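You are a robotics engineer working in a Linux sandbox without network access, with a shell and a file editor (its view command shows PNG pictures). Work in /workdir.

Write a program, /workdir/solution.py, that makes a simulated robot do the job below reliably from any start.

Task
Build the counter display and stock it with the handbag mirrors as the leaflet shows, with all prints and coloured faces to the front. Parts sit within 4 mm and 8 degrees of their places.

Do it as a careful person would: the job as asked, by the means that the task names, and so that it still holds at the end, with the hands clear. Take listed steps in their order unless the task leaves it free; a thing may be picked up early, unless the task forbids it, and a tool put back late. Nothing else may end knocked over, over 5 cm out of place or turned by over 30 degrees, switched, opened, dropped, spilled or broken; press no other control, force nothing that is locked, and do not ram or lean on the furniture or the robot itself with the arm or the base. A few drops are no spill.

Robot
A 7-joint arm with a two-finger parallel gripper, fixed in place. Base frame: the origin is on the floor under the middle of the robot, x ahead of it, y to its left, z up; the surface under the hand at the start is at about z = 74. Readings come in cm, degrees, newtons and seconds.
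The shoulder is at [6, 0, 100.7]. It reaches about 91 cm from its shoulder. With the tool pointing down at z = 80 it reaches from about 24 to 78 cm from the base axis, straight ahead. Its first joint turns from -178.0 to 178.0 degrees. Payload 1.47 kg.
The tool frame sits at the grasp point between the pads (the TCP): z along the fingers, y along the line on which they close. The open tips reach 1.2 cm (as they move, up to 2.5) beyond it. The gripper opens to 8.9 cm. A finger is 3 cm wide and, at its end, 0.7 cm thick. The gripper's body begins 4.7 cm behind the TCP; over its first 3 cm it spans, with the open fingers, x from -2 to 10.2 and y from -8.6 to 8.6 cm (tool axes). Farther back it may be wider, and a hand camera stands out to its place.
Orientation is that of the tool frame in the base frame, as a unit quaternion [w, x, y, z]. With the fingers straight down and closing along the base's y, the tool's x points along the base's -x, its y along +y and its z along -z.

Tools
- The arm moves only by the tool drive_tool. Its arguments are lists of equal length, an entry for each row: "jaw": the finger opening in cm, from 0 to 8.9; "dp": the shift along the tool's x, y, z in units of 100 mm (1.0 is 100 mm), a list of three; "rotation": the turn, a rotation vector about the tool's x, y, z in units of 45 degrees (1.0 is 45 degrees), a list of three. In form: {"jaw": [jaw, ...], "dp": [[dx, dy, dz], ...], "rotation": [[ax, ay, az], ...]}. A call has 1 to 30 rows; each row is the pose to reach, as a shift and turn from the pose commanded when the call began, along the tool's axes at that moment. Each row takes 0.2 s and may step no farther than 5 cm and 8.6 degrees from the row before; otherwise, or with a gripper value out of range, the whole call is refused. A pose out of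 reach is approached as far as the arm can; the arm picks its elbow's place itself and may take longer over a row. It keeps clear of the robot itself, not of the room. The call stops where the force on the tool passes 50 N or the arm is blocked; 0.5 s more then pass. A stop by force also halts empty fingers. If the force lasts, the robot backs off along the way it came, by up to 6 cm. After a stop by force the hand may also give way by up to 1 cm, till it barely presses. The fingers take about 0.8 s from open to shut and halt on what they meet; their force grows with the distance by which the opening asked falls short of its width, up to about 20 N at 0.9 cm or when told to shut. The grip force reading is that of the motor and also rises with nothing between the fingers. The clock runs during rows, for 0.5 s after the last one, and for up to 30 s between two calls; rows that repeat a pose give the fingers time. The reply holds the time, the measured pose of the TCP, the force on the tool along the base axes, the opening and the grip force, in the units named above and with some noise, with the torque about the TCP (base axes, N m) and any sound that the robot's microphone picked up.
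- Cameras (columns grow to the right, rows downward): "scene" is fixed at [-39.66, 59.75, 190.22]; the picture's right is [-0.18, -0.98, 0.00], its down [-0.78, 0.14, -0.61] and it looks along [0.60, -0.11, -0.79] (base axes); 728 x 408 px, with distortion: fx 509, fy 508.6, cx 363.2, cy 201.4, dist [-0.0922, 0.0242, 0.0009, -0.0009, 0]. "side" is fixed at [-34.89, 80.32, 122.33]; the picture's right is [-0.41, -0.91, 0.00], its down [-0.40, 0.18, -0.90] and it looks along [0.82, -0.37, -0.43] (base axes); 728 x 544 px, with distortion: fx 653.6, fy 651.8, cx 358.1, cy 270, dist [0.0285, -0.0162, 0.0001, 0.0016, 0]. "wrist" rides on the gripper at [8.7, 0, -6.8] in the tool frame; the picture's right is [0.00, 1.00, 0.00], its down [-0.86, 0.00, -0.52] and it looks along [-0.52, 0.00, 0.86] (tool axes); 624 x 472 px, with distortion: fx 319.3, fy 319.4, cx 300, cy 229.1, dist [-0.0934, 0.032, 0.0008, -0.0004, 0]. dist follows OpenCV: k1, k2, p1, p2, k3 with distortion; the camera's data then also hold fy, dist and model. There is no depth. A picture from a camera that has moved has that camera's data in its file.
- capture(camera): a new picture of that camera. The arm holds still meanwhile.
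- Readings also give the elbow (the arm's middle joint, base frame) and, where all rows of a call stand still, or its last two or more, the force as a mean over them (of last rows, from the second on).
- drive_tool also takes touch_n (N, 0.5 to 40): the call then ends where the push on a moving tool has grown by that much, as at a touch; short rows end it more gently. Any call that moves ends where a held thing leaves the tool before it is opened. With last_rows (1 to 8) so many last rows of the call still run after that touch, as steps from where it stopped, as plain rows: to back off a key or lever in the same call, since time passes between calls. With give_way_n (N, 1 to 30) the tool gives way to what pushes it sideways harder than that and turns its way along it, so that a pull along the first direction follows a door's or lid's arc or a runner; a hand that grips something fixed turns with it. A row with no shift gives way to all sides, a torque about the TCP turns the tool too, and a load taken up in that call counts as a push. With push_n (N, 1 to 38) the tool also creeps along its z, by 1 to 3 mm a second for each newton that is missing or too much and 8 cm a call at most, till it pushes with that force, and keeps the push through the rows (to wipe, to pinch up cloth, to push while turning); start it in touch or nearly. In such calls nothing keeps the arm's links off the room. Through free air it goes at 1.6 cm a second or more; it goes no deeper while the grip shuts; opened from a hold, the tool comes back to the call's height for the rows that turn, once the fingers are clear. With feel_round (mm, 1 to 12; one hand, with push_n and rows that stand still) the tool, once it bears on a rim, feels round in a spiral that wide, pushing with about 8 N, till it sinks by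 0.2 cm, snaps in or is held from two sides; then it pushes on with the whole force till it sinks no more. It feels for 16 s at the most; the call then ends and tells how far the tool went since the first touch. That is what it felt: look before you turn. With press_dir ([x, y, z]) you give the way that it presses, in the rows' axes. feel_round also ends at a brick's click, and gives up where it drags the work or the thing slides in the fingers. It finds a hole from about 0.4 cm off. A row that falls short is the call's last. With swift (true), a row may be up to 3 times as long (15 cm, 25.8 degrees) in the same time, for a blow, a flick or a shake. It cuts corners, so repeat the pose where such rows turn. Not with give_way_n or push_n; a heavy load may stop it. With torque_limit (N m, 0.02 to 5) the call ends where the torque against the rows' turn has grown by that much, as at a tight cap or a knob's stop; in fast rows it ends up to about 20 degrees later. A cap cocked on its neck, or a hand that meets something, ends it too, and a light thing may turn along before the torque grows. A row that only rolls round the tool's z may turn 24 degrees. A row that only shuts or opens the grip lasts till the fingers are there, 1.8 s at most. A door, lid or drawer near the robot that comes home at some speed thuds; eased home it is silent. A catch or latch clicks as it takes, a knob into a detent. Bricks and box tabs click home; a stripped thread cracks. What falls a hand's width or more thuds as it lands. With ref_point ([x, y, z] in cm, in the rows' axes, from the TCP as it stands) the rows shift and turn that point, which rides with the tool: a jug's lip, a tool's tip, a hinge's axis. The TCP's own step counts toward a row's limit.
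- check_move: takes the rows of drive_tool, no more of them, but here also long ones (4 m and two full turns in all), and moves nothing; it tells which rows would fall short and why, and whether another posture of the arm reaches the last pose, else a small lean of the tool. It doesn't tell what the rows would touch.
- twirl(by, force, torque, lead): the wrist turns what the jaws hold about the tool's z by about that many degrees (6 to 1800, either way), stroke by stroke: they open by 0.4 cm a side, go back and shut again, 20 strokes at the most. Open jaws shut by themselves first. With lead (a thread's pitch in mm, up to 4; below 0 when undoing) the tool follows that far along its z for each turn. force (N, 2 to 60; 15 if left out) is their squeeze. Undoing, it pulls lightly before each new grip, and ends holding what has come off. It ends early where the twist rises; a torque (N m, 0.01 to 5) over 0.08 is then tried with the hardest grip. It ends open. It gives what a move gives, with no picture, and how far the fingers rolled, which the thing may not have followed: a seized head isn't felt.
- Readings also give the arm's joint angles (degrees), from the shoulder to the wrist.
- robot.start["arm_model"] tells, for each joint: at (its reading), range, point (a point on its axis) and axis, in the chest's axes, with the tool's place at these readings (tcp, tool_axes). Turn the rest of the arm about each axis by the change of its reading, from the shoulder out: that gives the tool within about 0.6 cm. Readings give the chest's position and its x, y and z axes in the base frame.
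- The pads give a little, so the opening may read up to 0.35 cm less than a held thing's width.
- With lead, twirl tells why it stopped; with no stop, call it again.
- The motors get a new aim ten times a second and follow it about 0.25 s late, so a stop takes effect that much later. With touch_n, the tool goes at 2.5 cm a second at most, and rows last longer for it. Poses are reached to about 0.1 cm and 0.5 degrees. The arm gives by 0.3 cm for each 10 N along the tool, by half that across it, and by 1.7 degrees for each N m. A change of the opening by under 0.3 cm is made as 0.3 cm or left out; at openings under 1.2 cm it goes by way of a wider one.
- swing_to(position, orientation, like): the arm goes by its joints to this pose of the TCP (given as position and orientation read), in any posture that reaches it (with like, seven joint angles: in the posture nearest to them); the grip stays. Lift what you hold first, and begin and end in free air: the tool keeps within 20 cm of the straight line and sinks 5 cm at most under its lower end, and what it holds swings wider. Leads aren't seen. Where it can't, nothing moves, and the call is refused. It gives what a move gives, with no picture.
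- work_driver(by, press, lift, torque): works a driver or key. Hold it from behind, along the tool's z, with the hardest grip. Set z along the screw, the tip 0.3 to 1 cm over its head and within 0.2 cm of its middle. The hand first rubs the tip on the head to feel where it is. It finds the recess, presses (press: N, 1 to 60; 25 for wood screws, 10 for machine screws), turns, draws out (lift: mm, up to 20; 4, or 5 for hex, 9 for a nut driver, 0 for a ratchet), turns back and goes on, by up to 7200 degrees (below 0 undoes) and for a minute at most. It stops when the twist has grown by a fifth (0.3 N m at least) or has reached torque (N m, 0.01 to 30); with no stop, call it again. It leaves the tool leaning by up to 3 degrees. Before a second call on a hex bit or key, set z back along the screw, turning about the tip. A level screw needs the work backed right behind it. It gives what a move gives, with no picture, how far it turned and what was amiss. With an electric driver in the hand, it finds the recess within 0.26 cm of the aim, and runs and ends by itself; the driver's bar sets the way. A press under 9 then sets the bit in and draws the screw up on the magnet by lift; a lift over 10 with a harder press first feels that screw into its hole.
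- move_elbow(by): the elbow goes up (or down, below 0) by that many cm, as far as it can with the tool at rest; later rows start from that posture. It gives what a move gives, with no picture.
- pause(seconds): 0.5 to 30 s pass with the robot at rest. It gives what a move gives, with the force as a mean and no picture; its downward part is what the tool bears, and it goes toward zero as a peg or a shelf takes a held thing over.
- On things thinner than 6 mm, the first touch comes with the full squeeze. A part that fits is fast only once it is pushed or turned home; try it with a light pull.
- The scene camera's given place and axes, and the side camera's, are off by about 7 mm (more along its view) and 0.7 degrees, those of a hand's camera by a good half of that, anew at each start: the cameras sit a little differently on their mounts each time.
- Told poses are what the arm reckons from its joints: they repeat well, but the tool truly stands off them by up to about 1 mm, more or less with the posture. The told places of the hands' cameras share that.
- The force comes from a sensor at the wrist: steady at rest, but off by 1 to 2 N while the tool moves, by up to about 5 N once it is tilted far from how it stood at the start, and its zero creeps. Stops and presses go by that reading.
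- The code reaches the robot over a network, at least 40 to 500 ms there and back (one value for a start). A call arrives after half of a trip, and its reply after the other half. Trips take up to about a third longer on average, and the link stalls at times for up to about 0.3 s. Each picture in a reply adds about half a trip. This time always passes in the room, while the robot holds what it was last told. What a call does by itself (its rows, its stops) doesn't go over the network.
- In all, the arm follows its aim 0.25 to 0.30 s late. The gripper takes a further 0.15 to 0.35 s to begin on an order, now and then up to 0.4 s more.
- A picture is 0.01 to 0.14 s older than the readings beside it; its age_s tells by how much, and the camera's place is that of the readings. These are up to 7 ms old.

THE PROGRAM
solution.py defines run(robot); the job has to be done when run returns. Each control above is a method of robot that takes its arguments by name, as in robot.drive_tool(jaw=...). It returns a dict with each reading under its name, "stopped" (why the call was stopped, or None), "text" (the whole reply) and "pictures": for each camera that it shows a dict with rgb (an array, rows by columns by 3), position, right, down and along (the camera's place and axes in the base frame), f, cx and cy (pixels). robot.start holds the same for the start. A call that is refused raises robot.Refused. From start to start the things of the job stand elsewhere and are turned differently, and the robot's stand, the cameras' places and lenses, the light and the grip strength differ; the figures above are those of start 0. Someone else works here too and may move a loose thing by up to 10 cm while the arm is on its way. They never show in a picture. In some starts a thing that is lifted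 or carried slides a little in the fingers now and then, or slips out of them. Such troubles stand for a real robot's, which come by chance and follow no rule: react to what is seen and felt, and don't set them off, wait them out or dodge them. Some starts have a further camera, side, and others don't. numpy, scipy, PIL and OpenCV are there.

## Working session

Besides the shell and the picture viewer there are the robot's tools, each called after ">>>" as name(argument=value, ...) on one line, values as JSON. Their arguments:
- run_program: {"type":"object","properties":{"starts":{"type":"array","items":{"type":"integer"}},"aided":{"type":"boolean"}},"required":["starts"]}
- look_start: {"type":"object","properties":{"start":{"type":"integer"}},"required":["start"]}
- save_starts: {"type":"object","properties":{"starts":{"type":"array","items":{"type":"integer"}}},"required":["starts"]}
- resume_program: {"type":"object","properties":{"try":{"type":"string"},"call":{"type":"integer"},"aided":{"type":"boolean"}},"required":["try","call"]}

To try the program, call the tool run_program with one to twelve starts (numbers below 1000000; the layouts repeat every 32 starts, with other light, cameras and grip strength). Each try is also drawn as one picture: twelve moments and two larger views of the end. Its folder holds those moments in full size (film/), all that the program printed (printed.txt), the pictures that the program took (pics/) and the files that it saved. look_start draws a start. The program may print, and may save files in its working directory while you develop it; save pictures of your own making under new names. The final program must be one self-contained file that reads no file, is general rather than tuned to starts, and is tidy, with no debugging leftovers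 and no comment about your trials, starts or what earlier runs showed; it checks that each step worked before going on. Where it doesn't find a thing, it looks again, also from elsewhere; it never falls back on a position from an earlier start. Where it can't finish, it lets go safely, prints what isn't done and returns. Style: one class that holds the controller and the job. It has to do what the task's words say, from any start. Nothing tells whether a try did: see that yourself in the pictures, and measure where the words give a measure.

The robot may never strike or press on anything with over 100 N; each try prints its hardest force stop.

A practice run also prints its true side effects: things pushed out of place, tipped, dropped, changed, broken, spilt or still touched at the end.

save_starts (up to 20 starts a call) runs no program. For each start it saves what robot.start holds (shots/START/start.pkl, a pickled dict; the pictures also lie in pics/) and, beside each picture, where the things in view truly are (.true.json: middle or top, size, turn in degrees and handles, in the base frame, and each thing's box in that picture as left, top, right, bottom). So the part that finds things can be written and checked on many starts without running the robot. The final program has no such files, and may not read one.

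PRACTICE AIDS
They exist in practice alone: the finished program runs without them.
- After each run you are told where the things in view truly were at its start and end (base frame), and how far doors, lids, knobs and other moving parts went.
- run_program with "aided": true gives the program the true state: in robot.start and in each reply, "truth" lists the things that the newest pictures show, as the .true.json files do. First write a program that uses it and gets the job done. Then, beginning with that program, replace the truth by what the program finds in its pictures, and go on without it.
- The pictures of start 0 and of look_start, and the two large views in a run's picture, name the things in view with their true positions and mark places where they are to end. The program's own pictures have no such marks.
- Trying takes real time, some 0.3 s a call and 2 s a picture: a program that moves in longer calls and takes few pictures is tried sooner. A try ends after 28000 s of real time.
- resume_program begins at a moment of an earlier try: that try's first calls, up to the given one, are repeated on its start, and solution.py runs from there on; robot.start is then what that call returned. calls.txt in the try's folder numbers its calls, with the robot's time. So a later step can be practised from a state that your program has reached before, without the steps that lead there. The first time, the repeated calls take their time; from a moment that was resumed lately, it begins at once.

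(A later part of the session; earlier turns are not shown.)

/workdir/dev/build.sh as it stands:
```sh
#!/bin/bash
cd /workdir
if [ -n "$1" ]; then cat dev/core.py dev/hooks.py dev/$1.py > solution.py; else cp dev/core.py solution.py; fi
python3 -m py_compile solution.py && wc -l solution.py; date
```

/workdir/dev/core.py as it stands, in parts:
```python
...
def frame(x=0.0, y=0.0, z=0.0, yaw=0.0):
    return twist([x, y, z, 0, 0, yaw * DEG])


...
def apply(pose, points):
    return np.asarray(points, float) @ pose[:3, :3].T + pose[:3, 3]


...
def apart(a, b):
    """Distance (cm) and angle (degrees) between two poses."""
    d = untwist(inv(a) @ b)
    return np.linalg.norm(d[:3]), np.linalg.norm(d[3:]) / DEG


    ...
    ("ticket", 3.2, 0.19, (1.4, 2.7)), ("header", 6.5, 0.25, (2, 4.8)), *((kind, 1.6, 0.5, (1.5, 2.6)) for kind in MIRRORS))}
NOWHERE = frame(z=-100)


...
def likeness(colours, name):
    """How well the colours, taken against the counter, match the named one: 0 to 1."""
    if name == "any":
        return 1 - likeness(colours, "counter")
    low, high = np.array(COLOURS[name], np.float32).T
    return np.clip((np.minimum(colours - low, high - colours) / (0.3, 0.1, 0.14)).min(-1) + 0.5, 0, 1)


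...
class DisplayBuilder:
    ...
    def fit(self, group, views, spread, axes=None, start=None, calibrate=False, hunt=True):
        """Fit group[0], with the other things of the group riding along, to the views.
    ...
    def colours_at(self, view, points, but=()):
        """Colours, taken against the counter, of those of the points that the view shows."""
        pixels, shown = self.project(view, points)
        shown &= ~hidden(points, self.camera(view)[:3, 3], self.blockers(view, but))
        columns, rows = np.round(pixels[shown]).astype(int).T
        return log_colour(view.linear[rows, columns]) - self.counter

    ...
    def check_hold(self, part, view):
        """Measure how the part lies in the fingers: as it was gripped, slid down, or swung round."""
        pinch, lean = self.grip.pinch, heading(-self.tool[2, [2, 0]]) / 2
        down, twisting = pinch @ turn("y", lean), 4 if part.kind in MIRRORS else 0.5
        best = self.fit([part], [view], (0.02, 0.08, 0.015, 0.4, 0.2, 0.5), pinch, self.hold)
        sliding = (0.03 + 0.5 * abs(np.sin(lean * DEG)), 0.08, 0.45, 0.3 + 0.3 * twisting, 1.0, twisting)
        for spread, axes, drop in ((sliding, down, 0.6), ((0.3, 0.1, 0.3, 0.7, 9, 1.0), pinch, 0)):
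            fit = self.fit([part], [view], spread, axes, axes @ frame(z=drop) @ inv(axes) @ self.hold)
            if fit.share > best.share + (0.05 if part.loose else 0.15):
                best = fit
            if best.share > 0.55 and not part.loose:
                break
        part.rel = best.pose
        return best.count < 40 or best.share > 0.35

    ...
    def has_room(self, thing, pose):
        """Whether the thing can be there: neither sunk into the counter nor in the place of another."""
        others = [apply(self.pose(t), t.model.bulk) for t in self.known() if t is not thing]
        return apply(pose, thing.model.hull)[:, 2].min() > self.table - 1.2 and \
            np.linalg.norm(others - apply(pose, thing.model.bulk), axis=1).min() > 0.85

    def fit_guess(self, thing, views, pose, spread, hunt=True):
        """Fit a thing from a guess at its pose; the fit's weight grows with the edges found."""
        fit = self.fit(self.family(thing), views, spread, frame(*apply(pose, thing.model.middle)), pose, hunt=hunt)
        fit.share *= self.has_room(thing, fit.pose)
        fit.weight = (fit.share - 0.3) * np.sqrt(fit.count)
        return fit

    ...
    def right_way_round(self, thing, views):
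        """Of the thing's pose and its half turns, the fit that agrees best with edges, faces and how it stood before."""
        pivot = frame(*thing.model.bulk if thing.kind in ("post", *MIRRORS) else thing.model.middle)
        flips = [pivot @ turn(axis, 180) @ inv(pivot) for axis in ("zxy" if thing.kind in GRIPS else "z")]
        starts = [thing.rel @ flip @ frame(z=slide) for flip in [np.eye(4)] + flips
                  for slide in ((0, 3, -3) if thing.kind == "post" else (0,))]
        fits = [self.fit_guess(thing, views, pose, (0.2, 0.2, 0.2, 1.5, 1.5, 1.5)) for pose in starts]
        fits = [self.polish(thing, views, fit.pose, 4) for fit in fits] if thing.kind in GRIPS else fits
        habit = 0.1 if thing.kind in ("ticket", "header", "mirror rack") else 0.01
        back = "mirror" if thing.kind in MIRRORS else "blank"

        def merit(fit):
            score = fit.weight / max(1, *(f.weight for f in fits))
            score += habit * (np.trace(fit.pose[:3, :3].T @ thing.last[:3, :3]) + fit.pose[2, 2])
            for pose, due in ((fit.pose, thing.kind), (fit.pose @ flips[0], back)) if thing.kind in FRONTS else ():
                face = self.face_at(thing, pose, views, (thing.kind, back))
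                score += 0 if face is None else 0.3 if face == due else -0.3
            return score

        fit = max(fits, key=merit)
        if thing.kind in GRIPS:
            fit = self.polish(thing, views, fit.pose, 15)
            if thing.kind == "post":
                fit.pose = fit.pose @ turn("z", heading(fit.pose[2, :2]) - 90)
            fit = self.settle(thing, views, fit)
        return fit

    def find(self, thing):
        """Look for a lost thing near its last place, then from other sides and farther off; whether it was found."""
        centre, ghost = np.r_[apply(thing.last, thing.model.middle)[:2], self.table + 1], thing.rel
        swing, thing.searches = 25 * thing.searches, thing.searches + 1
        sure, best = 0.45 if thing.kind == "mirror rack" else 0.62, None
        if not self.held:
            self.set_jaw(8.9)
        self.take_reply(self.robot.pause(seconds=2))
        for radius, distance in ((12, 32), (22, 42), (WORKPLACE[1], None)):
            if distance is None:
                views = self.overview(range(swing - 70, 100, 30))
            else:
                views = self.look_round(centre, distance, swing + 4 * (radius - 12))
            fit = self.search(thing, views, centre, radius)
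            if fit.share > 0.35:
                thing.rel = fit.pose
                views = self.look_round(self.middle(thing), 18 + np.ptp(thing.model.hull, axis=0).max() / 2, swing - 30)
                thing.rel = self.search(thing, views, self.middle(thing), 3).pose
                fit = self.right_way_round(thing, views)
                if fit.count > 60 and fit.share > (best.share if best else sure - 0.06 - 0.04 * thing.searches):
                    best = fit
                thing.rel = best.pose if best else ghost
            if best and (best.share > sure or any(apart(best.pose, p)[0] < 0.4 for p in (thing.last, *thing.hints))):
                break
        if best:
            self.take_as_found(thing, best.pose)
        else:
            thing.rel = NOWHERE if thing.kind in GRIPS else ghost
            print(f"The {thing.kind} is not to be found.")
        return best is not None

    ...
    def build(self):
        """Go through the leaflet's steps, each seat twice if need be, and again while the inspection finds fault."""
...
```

```bash
cd /workdir/dev; cat t_post.py; cat hooks.py; cat exp8.py exp9.py; cat t_plan.py
```

```text
from vs import *
import re
D=MODELS['post']
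S=model([bar([(0,0,.2),(0,0,16.2)],.7),bar([(0,0,16.5),(0,0,19.2)],.32,.15),ring(0,0,.05,.69,16),ring(0,0,16.28,.69,16)],list(D.boxes),list(D.solid))
for f in sorted(glob.glob('../runs/02[0-4]_*/log.txt')):
    r=f.split('/')[2].replace('start','').lstrip('0')
    for l in open(f):
        if not l.startswith('  found? post'): continue
        ids,p=map(eval,re.findall(r'\[[^\]]*\]',l)[:2]); P=twist(np.array(p)*[1,1,1,DEG,DEG,DEG])
        t_=re.search(r'off \[(.*)\] tilt (\d+)',l); off=np.linalg.norm([float(x) for x in t_[1].split()]) if t_ else -1
        b=load(r,ids[0])[0]; V=[load(r,i)[1] for i in ids]; b.read_counter(V,b.things[0].rel[:2,3],25)
        t=min(b.of_kind('post'),key=lambda u:apart(b.pose(u),P)[0]); t.on=None; t.lost=True; o=''
        for Q in (P,P@frame(z=16.3)@turn('x',180)):
            t.rel=Q; o+=' |'
            for M in (D,S):
                t.model=M; ft=b.polish(t,V,Q,4); o+=f' {ft.share:.2f}'
            for z0,z1,w in ((1,15,.4),(16.8,19,.15),(-2.7,-.6,.15)):
                pts=apply(ft.pose,list(product((-w,0,w),(-w,0,w),np.linspace(z0,z1,8))))
                o+=f' c{likeness(np.vstack([b.colours_at(v,pts,[t]) for v in V]),"brass").mean():.2f}'
        print(r,ids[0],f'off {off:.1f} tilt {t_[2] if t_ else "?"}',o,flush=True)


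# ======== development hooks
import pickle, time, os
np.set_printoptions(precision=3, suppress=True, linewidth=170)
def p6(T):
    d = untwist(T); return np.round(np.r_[d[:3], d[3:] / DEG], 2).tolist()
MID = {'side': 3.85, 'step': 0.9, 'post': 9.65, 'ticket': 1.6, 'header': 2.75}
class Spy:
    def __init__(s, robot, b): s._r, s._b = robot, b
    def __getattr__(s, k): return getattr(s._r, k)
    def swing_to(s, **k):
        q0, t0 = np.round(s._b.joints / DEG).tolist(), s._b.last['t']
        try: r = s._r.swing_to(**k)
        except s._r.Refused as e:
            print('   swing REFUSED', str(e)[:200], q0, np.round(k['like']).tolist(), np.round(s._b.tool[:3, 3]).tolist(), np.round(k['position']).tolist()); raise
        d = np.abs(np.array(r['joint angles']) - k['like']).max()
        if d > 6 or r['t'] - t0 > 7: print('   swing OFF', round(d), 'dt', round(r['t'] - t0, 1), q0, np.round(k['like']).tolist(), np.round(r['joint angles']).tolist())
        return r
class Dev(DisplayBuilder):
    nv = 0
    def __init__(self, robot):
        super().__init__(robot); self.robot = Spy(robot, self)
    def take_reply(self, r):
        self.last = r
        extra = [l for l in r['text'].split('\n') if l.split(':')[0] not in r or 'sound' in l.split(':')[0] or 'heard' in l]
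        if extra or r['stopped']: print('   reply t', r['t'], (r['stopped'] or '')[:70], extra)
        return super().take_reply(r)
    def glide(self, goal, pace=3.0, **o):
        r = super().glide(goal, pace, **o)
        if ('touch_n' in o or 'push_n' in o) and getattr(self, 'verbose', 1): print('     glide', pace, o, 'err', p6(frame(*(self.tool[:3,3]-goal[:3,3])) @ twist(np.r_[0,0,0,untwist(self.tool @ inv(goal))[3:]])), 'F', self.force)
        return r
    def plan_for(self, seat):
        t0 = time.time(); p = super().plan_for(seat)
        if p is None: return p
        G = p.start.pose @ p.grip.tool; E = p.end.pose @ p.grip.tool
        print(f" plan {p.part.kind} -> {p.end.name} cost {p.cost:.2f} pinch {p6(p.grip.tool @ p.grip.pinch)[:3]} w {p.grip.width} gcost {p.grip.cost} look {np.round(p.grip.tool[:3,0],2)} z {np.round(p.grip.tool[:3,2],2)} worldz {np.round(G[:3,2],2)} -> {np.round(E[:3,2],2)} open {p.grip.opening} {time.time()-t0:.1f}s")
        return p
    def drag(self, part, tool, shift):
        print(f"  nudge {part.kind} {np.round(shift, 1).tolist()} from {np.round(self.middle(part), 1).tolist()} tilt {np.arccos(min(1, -tool[2, 2])) / DEG:.0f}"); super().drag(part, tool, shift)
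    def fill(self, seat):
        print('\n==', seat.name, 't', self.last['t']); super().fill(seat)
    def inspect(self):
        print('\n== inspect', 't', self.last['t']); super().inspect()
    def search(self, thing, views, centre, radius):
        q = getattr(self, 'quiet', 0); self.quiet = 1; t0 = time.time(); r = super().search(thing, views, centre, radius); self.quiet = q
        print(f"  search {thing.kind} r {radius} v{[v.n for v in views]} share {r.share:.2f} n {r.count} {p6(r.pose)} {time.time()-t0:.1f}s {self.true_off(thing, r.pose, views)}"); return r
    def true_off(self, thing, pose, views):
        T = [t for v in views for t in (getattr(v, 'truth', None) or [])]
        if not T: return ''
        c = apply(pose, [0, 0, MID.get(thing.kind, 3.0)]); t = min(T, key=lambda t: np.linalg.norm(c - t['centre']))
        return f"TRUE {t['name']} off {np.round(t['centre'] - c, 2)} tilt {t['tilt']} vs {np.arccos(min(1, pose[2, 2])) / DEG:.0f}"
    def right_way_round(self, thing, views):
        self.quiet = 1; r = super().right_way_round(thing, views); self.quiet = 0
        print(f"  found? {thing.kind} v{[v.n for v in views]} share {r.share:.2f} n {r.count} {p6(r.pose)} {self.true_off(thing, r.pose, views)}"); return r
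    def set_jaw(self, o):
        super().set_jaw(o)
        if o == 0: print('     shut', self.gap, self.last['grip_force'], self.force)
    def insert(self, part, seat, spin):
        super().insert(part, seat, spin); print('     seated', p6(inv(self.seat_pose(seat) @ spin) @ self.pose(part)))
    def snap(self, camera='wrist'):
        rep = self.robot.capture(camera=camera)
        v = self.view_from(rep['pictures'][camera], camera == 'wrist'); self.hand.rel = v.tool; v.n = self.nv; self.nv += 1
        T = rep.get('truth'); T = v.truth = T if T is None or isinstance(T, list) else T['things']
        if T and self.riders(self.hand):
            p = self.riders(self.hand)[0]; c = apply(self.pose(p), [0, 0, MID.get(p.kind, 3.0)])
            t = min(T, key=lambda t: np.linalg.norm(c - t['centre']))
            print(f"     TRUTH v{v.n} {t['name']} off(tool axes) {np.round((t['centre'] - c) @ self.tool[:3, :3], 2)} dz {t['centre'][2] - c[2]:.2f} tilt {t['tilt']} vs {np.arccos(min(1, self.pose(p)[2, 2])) / DEG:.0f} yaw {(t['yaw'] - heading(self.pose(p)[:, 0]) + 90) % 180 - 90:.0f} gap {self.gap}")
        os.makedirs('v', exist_ok=True)
        ix = lambda t: None if t is None else -1 if t is self.hand else [i for i, u in enumerate(self.things) if u is t][0]
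        pickle.dump(dict(view={k: x for k, x in vars(v).items() if k not in ('linear', 'maps')}, mount=self.mount_error, table=self.table, t=self.last['t'],
                         things=[(t.kind, t.rel, ix(t.on), t.placed) for t in self.things]), open(f'v/{v.n:03d}.pkl', 'wb'))
        return v
    def fit(self, group, views, spread, axes=None, start=None, calibrate=False, hunt=True):
        t0 = time.time(); th = group[0]
        before = start if start is not None else th.rel if th.on is self.hand else self.pose(th)
        r = super().fit(group, views, spread, axes, start, calibrate, hunt)
        ax = before if axes is None else axes
        if getattr(self, 'quiet', 0): return r
        print(f"   fit {th.kind}{'*' if th.on is self.hand else ''}+{len(group)-1} v{[getattr(v,'n',-1) for v in views]} share {r.share:.2f} n {r.count} d {p6(inv(ax) @ r.pose @ inv(before) @ ax)} sd {np.round(np.sqrt(np.diag(r.doubt))/[1,1,1,DEG,DEG,DEG],2).tolist()} {time.time()-t0:.1f}s")
        return r
    def locate(self, thing, views, *a, **k):
        self.quiet = 1; t0 = time.time(); r = super().locate(thing, views, *a, **k); self.quiet = 0
        print('  locate', thing.kind, r, p6(thing.rel), f'{time.time()-t0:.1f}s'); return r

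import builtins as _b, sys as _s
_log = open('log.txt', 'w')
def print(*a):
    _b.print(*a, file=_log, flush=True)
    if str(a[0])[:1] == '!' or str(a[0])[:8] in ('Not done', 'The disp'): _b.print(*a)
def run(robot):
    b = Dev(robot); b.run(); print('! t', b.last['t'], 'views', b.nv)
ODDS = {'side': .45, 'step': .3, 'post': .45, 'ticket': .6, 'header': .6}
class Dropper(Dev):
    doom = None; calls = 0
    def pick(self, move):
        self.doom, self.calls = None, 0
        if not hasattr(move.part, 'dropped') and self.rng.random() < ODDS.get(move.part.kind, .45):
            self.doom = self.rng.choice(['lift', 'lift', 'rise', 'swing'])
        move.part.dropped = True
        super().pick(move)
    def drop(self, before, after):
        print('  DROP', self.held.kind, self.doom); self.doom = None
        path = [*before, *after][-30:]; n = len(path) - len(after)
        rows = np.array([untwist(inv(self.aim) @ p) for p in path])
        self.take_reply(self.robot.drive_tool(jaw=[0.0] * n + [min(8.9, self.gap + 0.7)] * len(after), dp=(rows[:, :3] / 10).tolist(), rotation=(rows[:, 3:] / (45 * DEG)).tolist()))
        self.aim = self.tool
        self.take_reply(self.robot.pause(seconds=1))
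        self.lose(self.held, 'was dropped')
    def follow(self, poses, **o):
        if self.held and self.doom:
            self.calls += 1
            if self.doom == 'lift' and self.calls == 1:
                k = self.rng.integers(2, 5); self.drop(poses[:k], [*poses[k:], poses[-1]][:3])
            if self.doom == 'rise' and self.calls == 2:
                k = self.rng.integers(0, 3); self.drop(poses[:k], [*poses[k:], poses[-1], poses[-1]][:3])
        return super().follow(poses, **o)
    def swing(self, goal, end):
        if self.held and self.doom:
            n = int(np.abs(end - self.joints).sum() / (6 * DEG)) + 6
            P = [self.forward(q)[0] for q in np.linspace(self.joints, end, n)[1:]]
            ok = all(apart(a, b)[0] < 4.9 and apart(a, b)[1] < 8.5 for a, b in zip([self.aim] + P, P))
            if ok:
                k = self.rng.integers(0, min(n - 3, 27)); self.drop(P[:k], P[k:k + 3])
        return super().swing(goal, end)
def run(robot):
    b = Dropper(robot); b.rng = np.random.default_rng(int(abs(b.joints[0]) * 1e4 + np.asarray(robot.start['pictures']['wrist']['rgb']).sum() % 1000)); b.run()
"""planner on true layouts: cost per seat"""
from tr import *
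import time
for s in eval(sys.argv[1]):
    b,_=builder(s); from_truth(b,s); o=f'{s:2d} '
    b.area=np.array([t.rel[:2,3] for t in b.things if t.on is None]); b.list_seats()
    t0=time.time()
    for seat in b.seats:
        try:
            p=b.plan_for(seat); part=p.part
            tilt=lambda T: np.degrees(np.arccos(-T[2,2])); A,B=p.start.pose@p.grip.tool,p.end.pose@p.grip.tool
            o+=f'{seat.kind[:2]}{p.cost:.1f}'+(f'[{(p.grip.tool@p.grip.pinch)[1,3]:.1f}]' if seat.kind=='side' else '')+(f'({tilt(A):.0f},{tilt(B):.0f})' if max(tilt(A),tilt(B))>25 else '')+(f'B{p.grip.cost:.0f}' if p.grip.cost>=1.5 else '')+('' if p.end.seat is seat else '>'+p.end.name)+' '
        except Trouble:
            part=[t for t in b.things if t.kind==seat.kind and not t.placed][0]; o+=f'{seat.kind[:2]}XXX '
        b.put(part,b.seat_pose(seat),b.base); part.placed=True; seat.part=part
    print(o,f'{time.time()-t0:.0f}s',flush=True)
```

```bash
cd /workdir/dev; python3 - <<'E'
s=open('core.py').read()
def rep(a,b):
    global s
    assert s.count(a)==1,(s.count(a),a)
    s=s.replace(a,b)
rep('''NOWHERE = frame(z=-100)
''','''# Spots in a post's shaft and in its pin.
BRASS = np.array([p for r, z0, z1 in ((0.4, 1, 15), (0.15, 16.8, 19)) for p in product((-r, 0, r), (-r, 0, r), np.linspace(z0, z1, 8))])
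NOWHERE = frame(z=-100)
''')
rep('''        fit.share *= self.has_room(thing, fit.pose)
''','''        if thing.kind == "post":
            colours = np.vstack([self.colours_at(view, apply(fit.pose, BRASS), [thing]) for view in views])
            fit.share += 0.35 * likeness(colours, "brass").sum() / (len(colours) + 1) - 0.11
        fit.share *= self.has_room(thing, fit.pose)
''')
rep('''            if fit.share > best.share + (0.05 if part.loose else 0.15):
''','''            if fit.share > best.share + (0.05 if part.loose and best.share < 0.7 else 0.15):
''')
rep('''        sure, best = 0.45 if thing.kind == "mirror rack" else 0.62, None
''','''        sure, best = 0.45 if thing.kind == "mirror rack" else 0.62, None
        expected = thing.hints + [thing.last] * (not thing.loose)
''')
rep('''any(apart(best.pose, p)[0] < 0.4 for p in (thing.last, *thing.hints))):''','''any(apart(best.pose, pose)[0] < 0.4 for pose in expected)):''')
open('core.py','w').write(s)
E
grep -n "hints" core.py; cat t_fall.py | head -60; (time python3 t_plan.py "range(0,16)") > ../tmp/plan_a.txt 2>&1 & (time python3 t_plan.py "range(16,32)") > ../tmp/plan_b.txt 2>&1; wait; cat ../tmp/plan_a.txt ../tmp/plan_b.txt
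```

```text
459:                                last=rel, hints=[], searches=0, least_share=0.5 if kind == "step" else 0.35)
1278:        guesses = [(pose, (0.2, 0.2, 0.15, 1, 1, 1)) for pose in (thing.rel, *thing.hints)]
1319:        expected = thing.hints + [thing.last] * (not thing.loose)
1543:        part.hints, taken = [self.pose(part), move.end.pose], self.aim
1619:        part.hints = [part.hints[0], move.end.pose]
"""planner on random fallen poses: t_fall.py KINDS N"""
from vs import *
import time, os
from collections import Counter
rng=np.random.default_rng(int(sys.argv[3]) if len(sys.argv)>3 else 0)
RUNS=['20_0','20_2','20_4','20_5','20_7','20_8','19_12','19_14','19_33','19_35','19_36','19_37']
def state(r,k):
    n=0
    while True:
        n+=1
        d=pickle.load(open(f'{rundir(r)}/v/{n:03d}.pkl','rb'))
        if any(t[2]==-1 for t in d['things']): break
    b,v=load(r,n-1); b.base=b.things[0]
    b.area=np.array([t.rel[:2,3] for t in b.things if t.on is None]); b.list_seats()
    for s in b.seats[:k]:
        p=b.spare(s.kind)[0]; b.put(p,b.seat_pose(s),b.base); p.placed=True; s.part=p
    return b
IDX={'side':[0,1],'step':[2,3,4],'post':[5,6],'ticket':[7],'header':[8],'mirror':list(range(9,18))}
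for kind in sys.argv[1].split(','):
    res=Counter()
    for i in range(int(sys.argv[2])):
        r=RUNS[i%len(RUNS)]; k=rng.choice(IDX[kind]); b=state(r,k); seat=b.seats[k]
        part=b.spare(seat.kind)[0]
        for t in b.spare(seat.kind)[1:]: t.kind,t.placed=t.kind,True
        src=b.middle(part); dst=b.seat_pose(seat)[:3,3]; ob=b.obstacles([part])[:-1]
        fence=cv2.convexHull(b.area.astype(np.float32))
        while True:
            c=src+(dst-src)*max(0,rng.uniform(-.6,1))+rng.normal(0,7,3); ri=rng.integers(1,len(RESTS[part.kind]) if kind!='step' else 4)
            P=frame(c[0],c[1],b.table,rng.uniform(0,360))@RESTS[part.kind][ri]
            if gap_between(P@part.model.solid,ob)>0 and cv2.pointPolygonTest(fence,c[:2].tolist(),True)>-9 and np.linalg.norm(c[:2])>28: break
        part.on,part.rel,part.loose=None,P,True
        o=''; t0=time.time()
        for _ in range(5):
            if kind=='post': part.rel=part.rel@turn('z',heading(part.rel[2,:2])-90)
            m=b.plan_for(seat)
            if m: o+=f'c{m.cost:.0f} w{m.grip.width}g{m.grip.cost:.1f}>{m.end.name[:6]}'; break
            w=b.plan_drag(part)
            if not w or _==4: o+='NONE'; break
            o+=f'drag{np.linalg.norm(w[1]):.0f} '; part.rel=frame(*w[1])@part.rel
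        if 'NONE' in o:
            for Q in (P,part.rel):
                keep=part.rel; part.rel=Q; st=b.stances(part)[0]; O=b.obstacles([part])
                o+=' '+str(dict(Counter(g.width for g in GRIPS[part.kind] if (Q@g.tool)[2,2]<.1 and b.station_cost(part,st,g,O)<99))); part.rel=keep
            im=np.full((480,400,3),255,np.uint8); f=lambda p:np.c_[200-p[:,1]*3+30,440-p[:,0]*4*0-p[:,0]*3-60].astype(np.int32)
            for bx in ob: cv2.polylines(im,[cv2.convexHull(f(corners(bx[None])[0]))],True,(90,90,90))
            for Q,col in ((P,(255,0,0)),(part.rel,(0,0,255))):
                for bx in Q@part.model.solid: cv2.polylines(im,[cv2.convexHull(f(corners(bx[None])[0]))],True,col)
            cv2.circle(im,tuple(f(b.shoulder[None])[0].tolist()),5,(0,150,0)); cv2.putText(im,f'{r} {part.kind} {ri}',(5,20),0,.6,(0,0,0),1)
            for st in {s.name:s for s in b.stopovers(part)}.values(): cv2.circle(im,tuple(f(st.pose[None,:3,3])[0].tolist()),3,(0,150,0),-1)
            cv2.imwrite(f'/workdir/tmp/none_{kind}_{i}.png',im[:400,:,::-1])
        res['NONE' if 'NONE' in o else 'drag' if 'drag' in o else 'plan']+=1
        if 'NONE' in o or 'drag' in o or os.environ.get('V'): print(' ',r,k,part.kind,ri,f'r{np.linalg.norm(c[:2]):.0f} gap{gap_between(P@part.model.solid,ob):.1f}',o,f'{time.time()-t0:.0f}s',flush=True)
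    print(kind,dict(res),flush=True)
 0 si0.3[3.7] si0.9[4.2] st1.0 st1.1 st1.1 po0.4 po1.6(30,30) ti2.1 he0.4 pi0.6 ye0.6 bl0.6 bl0.5 pi0.5 ye0.6 ye0.5 bl0.5 pi0.5  2s
 1 si0.3[3.7] si0.9[4.2] st1.0 st1.1 st1.1 po0.4 po0.8 ti2.1 he0.4 pi0.6 ye0.6 bl0.6 bl0.5 pi0.6 ye0.5 ye0.5 bl0.5 pi0.5  2s
 2 si0.3[3.7] si0.3[3.7] st1.0 st1.1 st1.1 po0.3 po0.4 ti2.1 he2.3 pi0.6 ye0.6 bl0.6 bl0.6 pi0.6 ye0.6 ye0.6 bl0.6 pi0.6  2s
 3 si0.3[3.7] si0.3[3.7] st1.0 st1.1 st1.1 po0.3 po0.2 ti2.2 he0.2 pi0.8 ye0.7 bl0.6 bl0.9 pi0.7 ye0.7 ye1.2 bl0.8 pi0.7  3s
 4 si0.3[3.7] si0.3[3.7] st1.0 st1.1 st1.1 po0.3 po0.4 ti2.1 he1.7 pi0.9 ye1.0 bl0.9 bl1.0 pi1.1 ye0.9 ye1.0 bl1.0 pi0.8  5s
 5 si0.3[3.7] si0.5[3.7] st1.0 st1.1 st1.1 po0.3 po0.2 ti2.1 he1.6(30,30) pi0.6 ye0.6 bl0.6 bl0.6 pi0.5 ye0.6 ye0.5 bl0.5 pi0.5  2s
 6 si0.3[3.7] si0.3[3.7] st1.0 st1.1 st1.5 po0.3 po0.2 ti2.1 he0.8 pi0.6 ye0.6 bl0.6 bl0.6 pi0.6 ye0.6 ye0.6 bl0.6 pi0.6  3s
 7 si0.3[3.7] si0.3[3.7] st1.0 st1.1 st1.1 po0.3 po0.2 ti2.1 he2.4 pi0.9 ye0.8 bl0.6 bl1.2 pi0.8 ye0.6 ye1.0 bl0.8 pi0.7  4s
 8 si0.4[3.7] si1.9[-3.6] st1.0 st1.1 st1.1 po0.3 po0.4 ti2.1 he0.2 pi0.6 ye0.6 bl0.6 bl0.6 pi0.6 ye0.6 ye0.5 bl0.5 pi0.5  2s
 9 si0.3[3.7] si0.3[3.7] st1.0 st1.1 st1.1 po0.3 po0.2 ti2.2 he0.1 pi1.0 ye0.9 bl0.7 bl1.0 pi0.9 ye0.7 ye1.1 bl1.0 pi0.8  4s
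10 si0.3[3.7] si0.3[3.7] st1.0 st1.1 st1.1 po0.3 po0.2 ti2.2 he0.3 pi0.8 ye0.7 bl0.6 bl0.9 pi0.7 ye0.6 ye0.9 bl0.7 pi0.7  3s
11 si0.3[3.7] si0.3[3.7] st1.0 st1.1 st1.1 po0.3 po0.4 ti2.1 he2.0 pi0.6 ye0.6 bl0.6 bl0.6 pi0.6 ye0.6 ye0.5 bl0.6 pi0.6  2s
12 si0.3[3.7] si0.4[3.7] st1.0 st1.1 st1.1 po0.3 po0.4 ti2.1 he0.2 pi0.6 ye0.6 bl0.6 bl0.6 pi0.6 ye0.5 ye0.5 bl0.5 pi0.5  2s
13 si0.3[3.7] si0.3[3.7] st1.0 st1.1 st1.1 po0.3 po0.2 ti2.1 he0.9 pi0.6 ye0.6 bl0.6 bl0.7 pi0.7 ye0.7 ye0.8 bl0.8 pi0.9  3s
14 si0.3[3.7] si0.3[3.7] st1.0 st1.1 st1.1 po0.3 po0.2 ti2.1 he0.2 pi0.6 ye0.6 bl0.6 bl0.6 pi0.5 ye0.6 ye0.5 bl0.5 pi0.5  2s
15 si0.3[3.7] si0.3[3.7] st1.0 st1.1 st1.1 po0.3 po0.2 ti2.1 he0.2 pi0.6 ye0.6 bl0.6 bl0.5 pi0.5 ye0.5 ye0.5 bl0.5 pi0.5  2s

real	0m42.540s
user	0m42.187s
sys	0m0.193s
16 si0.5[3.7] si0.3[3.7] st1.0 st1.1 st1.1 po0.3 po0.2 ti2.1 he0.1 pi0.6 ye0.6 bl0.6 bl0.5 pi0.5 ye0.6 ye0.6 bl0.5 pi0.5  2s
17 si0.3[3.7] si0.3[3.7] st1.0 st1.1 st1.1 po0.3 po0.4 ti2.1 he0.6 pi0.6 ye0.6 bl0.6 bl0.5 pi0.6 ye0.5 ye0.5 bl0.5 pi0.5  2s
18 si0.3[3.7] si0.3[3.7] st1.0 st1.1 st1.1 po0.3 po0.4 ti2.1 he0.9 pi1.0 ye0.9 bl0.8 bl1.1 pi0.9 ye0.9 ye0.9 bl0.8 pi0.7  3s
19 si0.3[3.7] si0.3[3.7] st1.0 st1.2 st1.9 po0.4 po0.8 ti2.1 he0.8 pi1.0 ye0.9 bl0.8 bl1.1 pi0.9 ye0.9 ye0.9 bl0.8 pi0.7  4s
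20 si0.3[3.7] si0.3[3.7] st1.0 st1.1 st1.1 po0.3 po0.4 ti2.1 he0.3 pi0.6 ye0.6 bl0.6 bl0.6 pi0.6 ye0.5 ye0.5 bl0.6 pi0.6  2s
21 si0.3[3.7] si0.3[3.7] st1.1 st1.1 st2.6 po0.3 po0.2 ti2.1 he0.1 pi0.6 ye0.6 bl0.6 bl0.5 pi0.5 ye0.5 ye0.5 bl0.5 pi0.5  4s
22 si0.3[3.7] si0.3[3.7] st1.0 st1.1 st1.1 po0.3 po0.4 ti2.1 he0.1 pi0.6 ye0.6 bl0.6 bl0.5 pi0.6 ye0.6 ye0.5 bl0.5 pi0.5  2s
23 si0.3[3.7] si0.3[3.7] st1.0 st1.1 st1.3 po0.3 po0.4 ti2.1 he0.1 pi0.6 ye0.6 bl0.6 bl0.6 pi0.6 ye0.5 ye0.5 bl0.5 pi0.5  2s
24 si0.5[3.7] si1.9[-3.6] st1.0 st1.1 st1.1 po0.5 po1.6(30,30) ti2.1 he0.2 pi0.6 ye0.6 bl0.6 bl0.5 pi0.5 ye0.6 ye0.5 bl0.5 pi0.5  2s
25 si0.3[3.7] si0.4[3.7] st1.0 st1.1 st1.1 po0.3 po0.4 ti2.5 he0.2 pi0.6 ye0.6 bl0.6 bl0.7 pi0.7 ye0.6 ye0.7 bl0.7 pi0.7  2s
26 si0.6[3.7] si1.9[-3.6] st1.0 st1.1 st1.1 po0.4 po0.8 ti2.1 he0.2 pi0.6 ye0.6 bl0.6 bl0.6 pi0.6 ye0.6 ye0.5 bl0.6 pi0.6  2s
27 si0.3[3.7] si0.3[3.7] st1.0 st1.1 st1.1 po0.3 po0.4 ti2.1 he0.1 pi0.6 ye0.6 bl0.6 bl0.6 pi0.6 ye0.6 ye0.5 bl0.5 pi0.5  2s
28 si0.3[3.7] si0.3[3.7] st1.0 st1.1 st1.1 po0.4 po0.8 ti2.2 he0.1 pi0.8 ye1.1 bl1.1 bl0.8 pi0.8 ye1.0 ye0.6 bl0.8 pi0.8  3s
29 si0.3[3.7] si0.9[4.2] st1.0 st1.1 st1.1 po0.4 po0.8 ti2.1 he0.2 pi0.7 ye0.8 bl0.9 bl0.7 pi0.8 ye0.9 ye0.5 bl0.7 pi0.7  2s
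30 si0.3[3.7] si0.3[3.7] st1.0 st1.1 st1.1 po0.3 po0.2 ti2.1 he0.1 pi0.6 ye0.6 bl0.6 bl0.7 pi0.6 ye0.8 ye1.0 bl0.8 pi0.7  2s
31 si0.5[3.7] si0.6[3.7] st1.0 st1.1 st1.1 po0.3 po0.2 ti2.1 he0.8 pi0.6 ye0.6 bl0.6 bl0.6 pi0.5 ye0.6 ye0.5 bl0.5 pi0.5  2s

real	0m40.102s
user	0m39.336s
sys	0m0.247s
```

```bash
cd /workdir; dev/build.sh exp9
```

```text
1886 solution.py
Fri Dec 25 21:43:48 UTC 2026
```

>>> run_program(starts=[200,202,204,206,207,208], aided=true)

```text
start 200: the program ran to its end; ended at 2006 s after 1082 calls; force stops 0; side effects: none; picture: runs/025_start200/film.png
truly, at the start (base frame, cm): display base middle [38.1, 35.4, 75.0], turned 21.0 degrees; stepped side middle [28.4, 64.4, 80.4], turned -27.0 degrees; sign post middle [23.1, 66.0, 84.3], turned 153.0 degrees; stepped side middle [32.9, 62.1, 80.4], turned -27.0 degrees; sign post middle [22.4, 71.7, 84.3], turned 153.0 degrees; slotted step middle [50.0, 0.7, 74.9], turned -44.0 degrees; slotted step middle [54.4, 8.9, 74.9], turned -39.0 degrees; slotted step middle [60.9, 12.1, 74.9], turned -44.0 degrees; header sign middle [69.4, 30.4, 76.7], turned -51.0 degrees; price ticket middle [66.5, 15.9, 76.5], turned -48.0 degrees; handbag mirror middle [0.3, 49.2, 77.6], turned -45.0 degrees; handbag mirror middle [3.3, 52.2, 77.6], turned -45.0 degrees; handbag mirror middle [6.2, 55.1, 77.6], turned -45.0 degrees; handbag mirror middle [8.5, 46.8, 77.6], turned -45.0 degrees; handbag mirror middle [11.5, 49.8, 77.6], turned -45.0 degrees; handbag mirror middle [5.6, 43.9, 77.6], turned -45.0 degrees
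truly, at the end (base frame, cm): display base middle [38.1, 35.4, 75.0], turned 21.0 degrees; stepped side middle [48.6, 39.5, 80.1], turned 21.0 degrees; sign post middle [27.3, 39.7, 84.4], turned 20.0 degrees; stepped side middle [27.7, 31.3, 80.1], turned 21.0 degrees; sign post middle [43.2, 45.9, 84.4], turned 153.0 degrees; slotted step middle [39.7, 31.4, 79.0], turned 21.0 degrees; slotted step middle [38.2, 35.4, 82.0], turned -159.0 degrees; slotted step middle [36.6, 39.2, 85.0], turned -159.0 degrees; header sign middle [35.3, 42.8, 93.9], turned 21.0 degrees; price ticket middle [41.2, 27.7, 76.8], turned 21.0 degrees; handbag mirror middle [33.4, 28.9, 81.7], turned 21.0 degrees; handbag mirror middle [39.7, 31.4, 81.7], turned 21.0 degrees; handbag mirror middle [45.9, 33.9, 81.7], turned 22.0 degrees; handbag mirror middle [42.8, 41.7, 87.7], turned 21.0 degrees; handbag mirror middle [38.2, 35.4, 84.7], turned 20.0 degrees; handbag mirror middle [36.6, 39.2, 87.7], turned 22.0 degrees
The display is built and stocked.

start 202: the program ran to its end; ended at 2921 s after 1504 calls; force stops 0; side effects: none; picture: runs/025_start202/film.png
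truly, at the start (base frame, cm): display base middle [40.6, -10.6, 75.0], turned -83.0 degrees; stepped side middle [62.2, 19.1, 80.4], turned -77.0 degrees; sign post middle [60.1, 24.3, 84.3], turned 103.0 degrees; stepped side middle [63.3, 14.3, 80.4], turned -77.0 degrees; sign post middle [64.0, 28.5, 84.3], turned 103.0 degrees; slotted step middle [33.1, -41.8, 74.9], turned -86.0 degrees; slotted step middle [39.5, -41.6, 74.9], turned -92.0 degrees; slotted step middle [46.6, -42.4, 74.9], turned -96.0 degrees; header sign middle [68.5, -38.3, 76.7], turned -97.0 degrees; price ticket middle [54.7, -38.4, 76.5], turned -91.0 degrees; handbag mirror middle [36.7, 26.5, 77.6], turned -88.0 degrees; handbag mirror middle [40.9, 26.7, 77.6], turned -88.0 degrees; handbag mirror middle [45.1, 26.9, 77.6], turned -88.0 degrees; handbag mirror middle [41.2, 19.2, 77.6], turned -88.0 degrees; handbag mirror middle [45.3, 19.4, 77.6], turned -88.0 degrees; handbag mirror middle [37.0, 19.0, 77.6], turned -88.0 degrees
truly, at the end (base frame, cm): display base middle [40.6, -10.6, 75.0], turned -83.0 degrees; stepped side middle [41.9, -21.7, 80.1], turned -83.0 degrees; sign post middle [49.5, -18.1, 84.4], turned 45.0 degrees; stepped side middle [39.3, 0.6, 80.1], turned -84.0 degrees; sign post middle [47.5, -1.2, 84.4], turned 163.0 degrees; slotted step middle [44.8, -10.0, 85.0], turned -83.0 degrees; slotted step middle [36.5, -11.0, 79.0], turned 97.0 degrees; slotted step middle [40.7, -10.5, 82.0], turned 97.0 degrees; header sign middle [48.6, -9.6, 93.9], turned -83.0 degrees; price ticket middle [32.4, -11.5, 76.8], turned -83.0 degrees; handbag mirror middle [44.9, -10.0, 87.7], turned -83.0 degrees; handbag mirror middle [45.7, -16.7, 87.7], turned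 -83.0 degrees; handbag mirror middle [44.1, -3.3, 87.7], turned -83.0 degrees; handbag mirror middle [36.5, -10.9, 81.7], turned -84.0 degrees; handbag mirror middle [40.6, -10.6, 84.7], turned -83.0 degrees; handbag mirror middle [41.4, -17.2, 84.7], turned -83.0 degrees
The display is built and stocked.

start 204: the program ran to its end; ended at 2268 s after 1197 calls; force stops 0; side effects: none; picture: runs/025_start204/film.png
truly, at the start (base frame, cm): display base middle [48.5, 2.2, 75.0], turned 163.0 degrees; stepped side middle [62.1, 30.6, 80.4], turned -82.0 degrees; sign post middle [60.4, 35.9, 84.3], turned 98.0 degrees; stepped side middle [62.9, 25.6, 80.4], turned -82.0 degrees; sign post middle [64.7, 39.8, 84.3], turned 98.0 degrees; slotted step middle [30.7, -33.5, 74.9], turned -89.0 degrees; slotted step middle [40.5, -31.0, 74.9], turned -89.0 degrees; slotted step middle [46.8, -29.3, 74.9], turned -90.0 degrees; header sign middle [58.7, -32.6, 77.2], turned -93.0 degrees; price ticket middle [54.0, -32.4, 76.5], turned -93.0 degrees; handbag mirror middle [36.4, 38.3, 77.6], turned -98.0 degrees; handbag mirror middle [40.6, 37.7, 77.6], turned -98.0 degrees; handbag mirror middle [44.7, 37.1, 77.6], turned -98.0 degrees; handbag mirror middle [39.5, 30.3, 77.6], turned -98.0 degrees; handbag mirror middle [43.7, 29.6, 77.6], turned -98.0 degrees; handbag mirror middle [35.3, 30.9, 77.6], turned -98.0 degrees
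truly, at the end (base frame, cm): display base middle [48.5, 2.2, 75.0], turned 163.0 degrees; stepped side middle [37.7, 5.5, 80.1], turned 163.0 degrees; sign post middle [54.2, -8.0, 84.4], turned 133.0 degrees; stepped side middle [59.2, -1.1, 80.1], turned 163.0 degrees; sign post middle [37.9, -2.9, 84.4], turned -39.0 degrees; slotted step middle [48.4, 2.2, 82.0], turned 163.0 degrees; slotted step middle [49.7, 6.3, 79.0], turned -17.0 degrees; slotted step middle [47.3, -1.8, 85.0], turned 163.0 degrees; header sign middle [46.1, -5.5, 93.9], turned 163.0 degrees; price ticket middle [50.9, 10.0, 76.8], turned 163.0 degrees; handbag mirror middle [47.3, -1.8, 87.7], turned 163.0 degrees; handbag mirror middle [54.9, 0.3, 84.7], turned 164.0 degrees; handbag mirror middle [53.7, -3.7, 87.7], turned 163.0 degrees; handbag mirror middle [41.0, 0.2, 87.7], turned 163.0 degrees; handbag mirror middle [48.5, 2.2, 84.7], turned 163.0 degrees; handbag mirror middle [42.0, 4.1, 84.7], turned 163.0 degrees
The display is built and stocked.

start 206: the program ran to its end; ended at 2633 s after 1392 calls; force stops 0; side effects: none; picture: runs/025_start206/film.png
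truly, at the start (base frame, cm): display base middle [50.9, -1.0, 75.0], turned -15.0 degrees; stepped side middle [55.6, 26.7, 80.4], turned -93.0 degrees; sign post middle [54.9, 32.2, 84.3], turned 87.0 degrees; stepped side middle [55.4, 21.7, 80.4], turned -93.0 degrees; sign post middle [59.8, 35.2, 84.3], turned 87.0 degrees; slotted step middle [32.1, -41.6, 74.9], turned 89.0 degrees; slotted step middle [39.5, -32.6, 74.9], turned -93.0 degrees; slotted step middle [47.3, -33.0, 74.9], turned -98.0 degrees; header sign middle [66.6, -25.7, 76.7], turned 105.0 degrees; price ticket middle [55.0, -34.0, 76.5], turned -90.0 degrees; handbag mirror middle [35.7, 34.3, 77.6], turned -92.0 degrees; handbag mirror middle [39.9, 34.2, 77.6], turned -92.0 degrees; handbag mirror middle [44.1, 34.0, 77.6], turned -92.0 degrees; handbag mirror middle [39.7, 26.7, 77.6], turned -92.0 degrees; handbag mirror middle [43.9, 26.5, 77.6], turned -92.0 degrees; handbag mirror middle [35.5, 26.8, 77.6], turned -92.0 degrees
truly, at the end (base frame, cm): display base middle [50.9, -1.0, 75.0], turned -15.0 degrees; stepped side middle [61.7, -3.9, 80.1], turned -15.0 degrees; sign post middle [44.7, 8.9, 84.5], turned 18.0 degrees; stepped side middle [40.1, 1.9, 80.1], turned -15.0 degrees; sign post middle [61.2, 4.5, 84.4], turned -179.0 degrees; slotted step middle [51.0, -0.9, 82.0], turned 165.0 degrees; slotted step middle [49.9, -5.0, 79.0], turned -15.0 degrees; slotted step middle [52.1, 3.1, 85.0], turned -15.0 degrees; header sign middle [52.9, 6.8, 93.9], turned -15.0 degrees; price ticket middle [48.7, -8.9, 76.8], turned -15.0 degrees; handbag mirror middle [52.2, 3.1, 87.7], turned -15.0 degrees; handbag mirror middle [49.9, -5.0, 81.7], turned -15.0 degrees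; handbag mirror middle [45.7, 4.8, 87.7], turned -14.0 degrees; handbag mirror middle [44.6, 0.8, 84.7], turned -14.0 degrees; handbag mirror middle [51.1, -0.9, 84.7], turned -15.0 degrees; handbag mirror middle [43.4, -3.2, 81.7], turned -15.0 degrees
The display is built and stocked.

start 207: the program ran to its end; ended at 1917 s after 951 calls; force stops 0; side effects: none; picture: runs/025_start207/film.png
truly, at the start (base frame, cm): display base middle [51.6, 2.8, 75.0], turned 5.0 degrees; stepped side middle [58.2, 28.9, 80.4], turned -91.0 degrees; sign post middle [57.3, 34.4, 84.3], turned 89.0 degrees; stepped side middle [58.0, 23.9, 80.4], turned -91.0 degrees; sign post middle [62.2, 37.5, 84.3], turned 89.0 degrees; slotted step middle [33.4, -23.7, 74.9], turned 89.0 degrees; slotted step middle [39.8, -25.5, 74.9], turned -93.0 degrees; slotted step middle [47.4, -23.4, 74.9], turned -93.0 degrees; header sign middle [61.4, -25.9, 77.2], turned -87.0 degrees; price ticket middle [56.7, -26.2, 76.5], turned -87.0 degrees; handbag mirror middle [32.5, 36.2, 77.6], turned -83.0 degrees; handbag mirror middle [36.7, 36.7, 77.6], turned -83.0 degrees; handbag mirror middle [40.9, 37.2, 77.6], turned -83.0 degrees; handbag mirror middle [37.7, 29.3, 77.6], turned -83.0 degrees; handbag mirror middle [41.8, 29.8, 77.6], turned -83.0 degrees; handbag mirror middle [33.5, 28.7, 77.6], turned -83.0 degrees
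truly, at the end (base frame, cm): display base middle [51.6, 2.8, 75.0], turned 5.0 degrees; stepped side middle [62.8, 3.8, 80.1], turned 5.0 degrees; sign post middle [42.4, 9.9, 84.4], turned -85.0 degrees; stepped side middle [40.5, 1.7, 80.1], turned 5.0 degrees; sign post middle [59.4, 11.5, 84.4], turned 62.0 degrees; slotted step middle [51.4, 6.9, 85.0], turned 5.0 degrees; slotted step middle [52.1, -1.4, 79.0], turned -174.0 degrees; slotted step middle [51.7, 2.8, 82.0], turned -175.0 degrees; header sign middle [51.0, 10.7, 93.9], turned 5.0 degrees; price ticket middle [52.4, -5.4, 76.8], turned 6.0 degrees; handbag mirror middle [51.5, 6.9, 87.7], turned 5.0 degrees; handbag mirror middle [58.1, 7.6, 87.7], turned 6.0 degrees; handbag mirror middle [44.8, 6.3, 87.7], turned 5.0 degrees; handbag mirror middle [45.2, 2.2, 84.7], turned 5.0 degrees; handbag mirror middle [51.8, 2.7, 84.7], turned 5.0 degrees; handbag mirror middle [58.5, 3.3, 84.7], turned 5.0 degrees
The display is built and stocked.

start 208: the program ran to its end; ended at 2269 s after 1234 calls; force stops 0; side effects: none; picture: runs/025_start208/film.png
truly, at the start (base frame, cm): display base middle [41.1, 2.3, 75.0], turned 0.0 degrees; stepped side middle [54.5, 28.3, 80.4], turned -71.0 degrees; sign post middle [51.8, 33.2, 84.3], turned 109.0 degrees; stepped side middle [56.1, 23.6, 80.4], turned -71.0 degrees; sign post middle [55.3, 37.8, 84.3], turned 109.0 degrees; slotted step middle [25.9, -29.7, 74.9], turned -94.0 degrees; slotted step middle [33.9, -28.3, 74.9], turned -96.0 degrees; slotted step middle [41.7, -24.0, 74.9], turned -86.0 degrees; header sign middle [60.9, -16.8, 76.7], turned -88.0 degrees; price ticket middle [49.1, -30.7, 76.5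], turned -89.0 degrees; handbag mirror middle [27.7, 37.7, 77.6], turned -98.0 degrees; handbag mirror middle [31.8, 37.1, 77.6], turned -98.0 degrees; handbag mirror middle [36.0, 36.5, 77.6], turned -98.0 degrees; handbag mirror middle [30.7, 29.7, 77.6], turned -98.0 degrees; handbag mirror middle [34.9, 29.1, 77.6], turned -98.0 degrees; handbag mirror middle [26.6, 30.3, 77.6], turned -98.0 degrees
truly, at the end (base frame, cm): display base middle [41.1, 2.3, 75.0], turned 0.0 degrees; stepped side middle [52.4, 2.2, 80.1], turned 0.0 degrees; sign post middle [49.7, 10.3, 84.4], turned 135.0 degrees; stepped side middle [30.0, 2.4, 80.1], turned 0.0 degrees; sign post middle [32.7, 10.3, 84.4], turned 58.0 degrees; slotted step middle [41.1, 6.5, 85.0], turned 0.0 degrees; slotted step middle [41.2, 2.3, 82.0], turned 179.0 degrees; slotted step middle [41.1, -1.9, 79.0], turned 180.0 degrees; header sign middle [41.2, 10.3, 93.9], turned 0.0 degrees; price ticket middle [41.1, -5.9, 76.8], turned 0.0 degrees; handbag mirror middle [41.1, 6.5, 87.7], turned 1.0 degrees; handbag mirror middle [47.9, 6.5, 87.7], turned 1.0 degrees; handbag mirror middle [34.5, 6.5, 87.7], turned 0.0 degrees; handbag mirror middle [34.5, 2.4, 84.7], turned -1.0 degrees; handbag mirror middle [41.2, 2.4, 84.7], turned 0.0 degrees; handbag mirror middle [47.9, 2.3, 84.7], turned -1.0 degrees
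The display is built and stocked.
```

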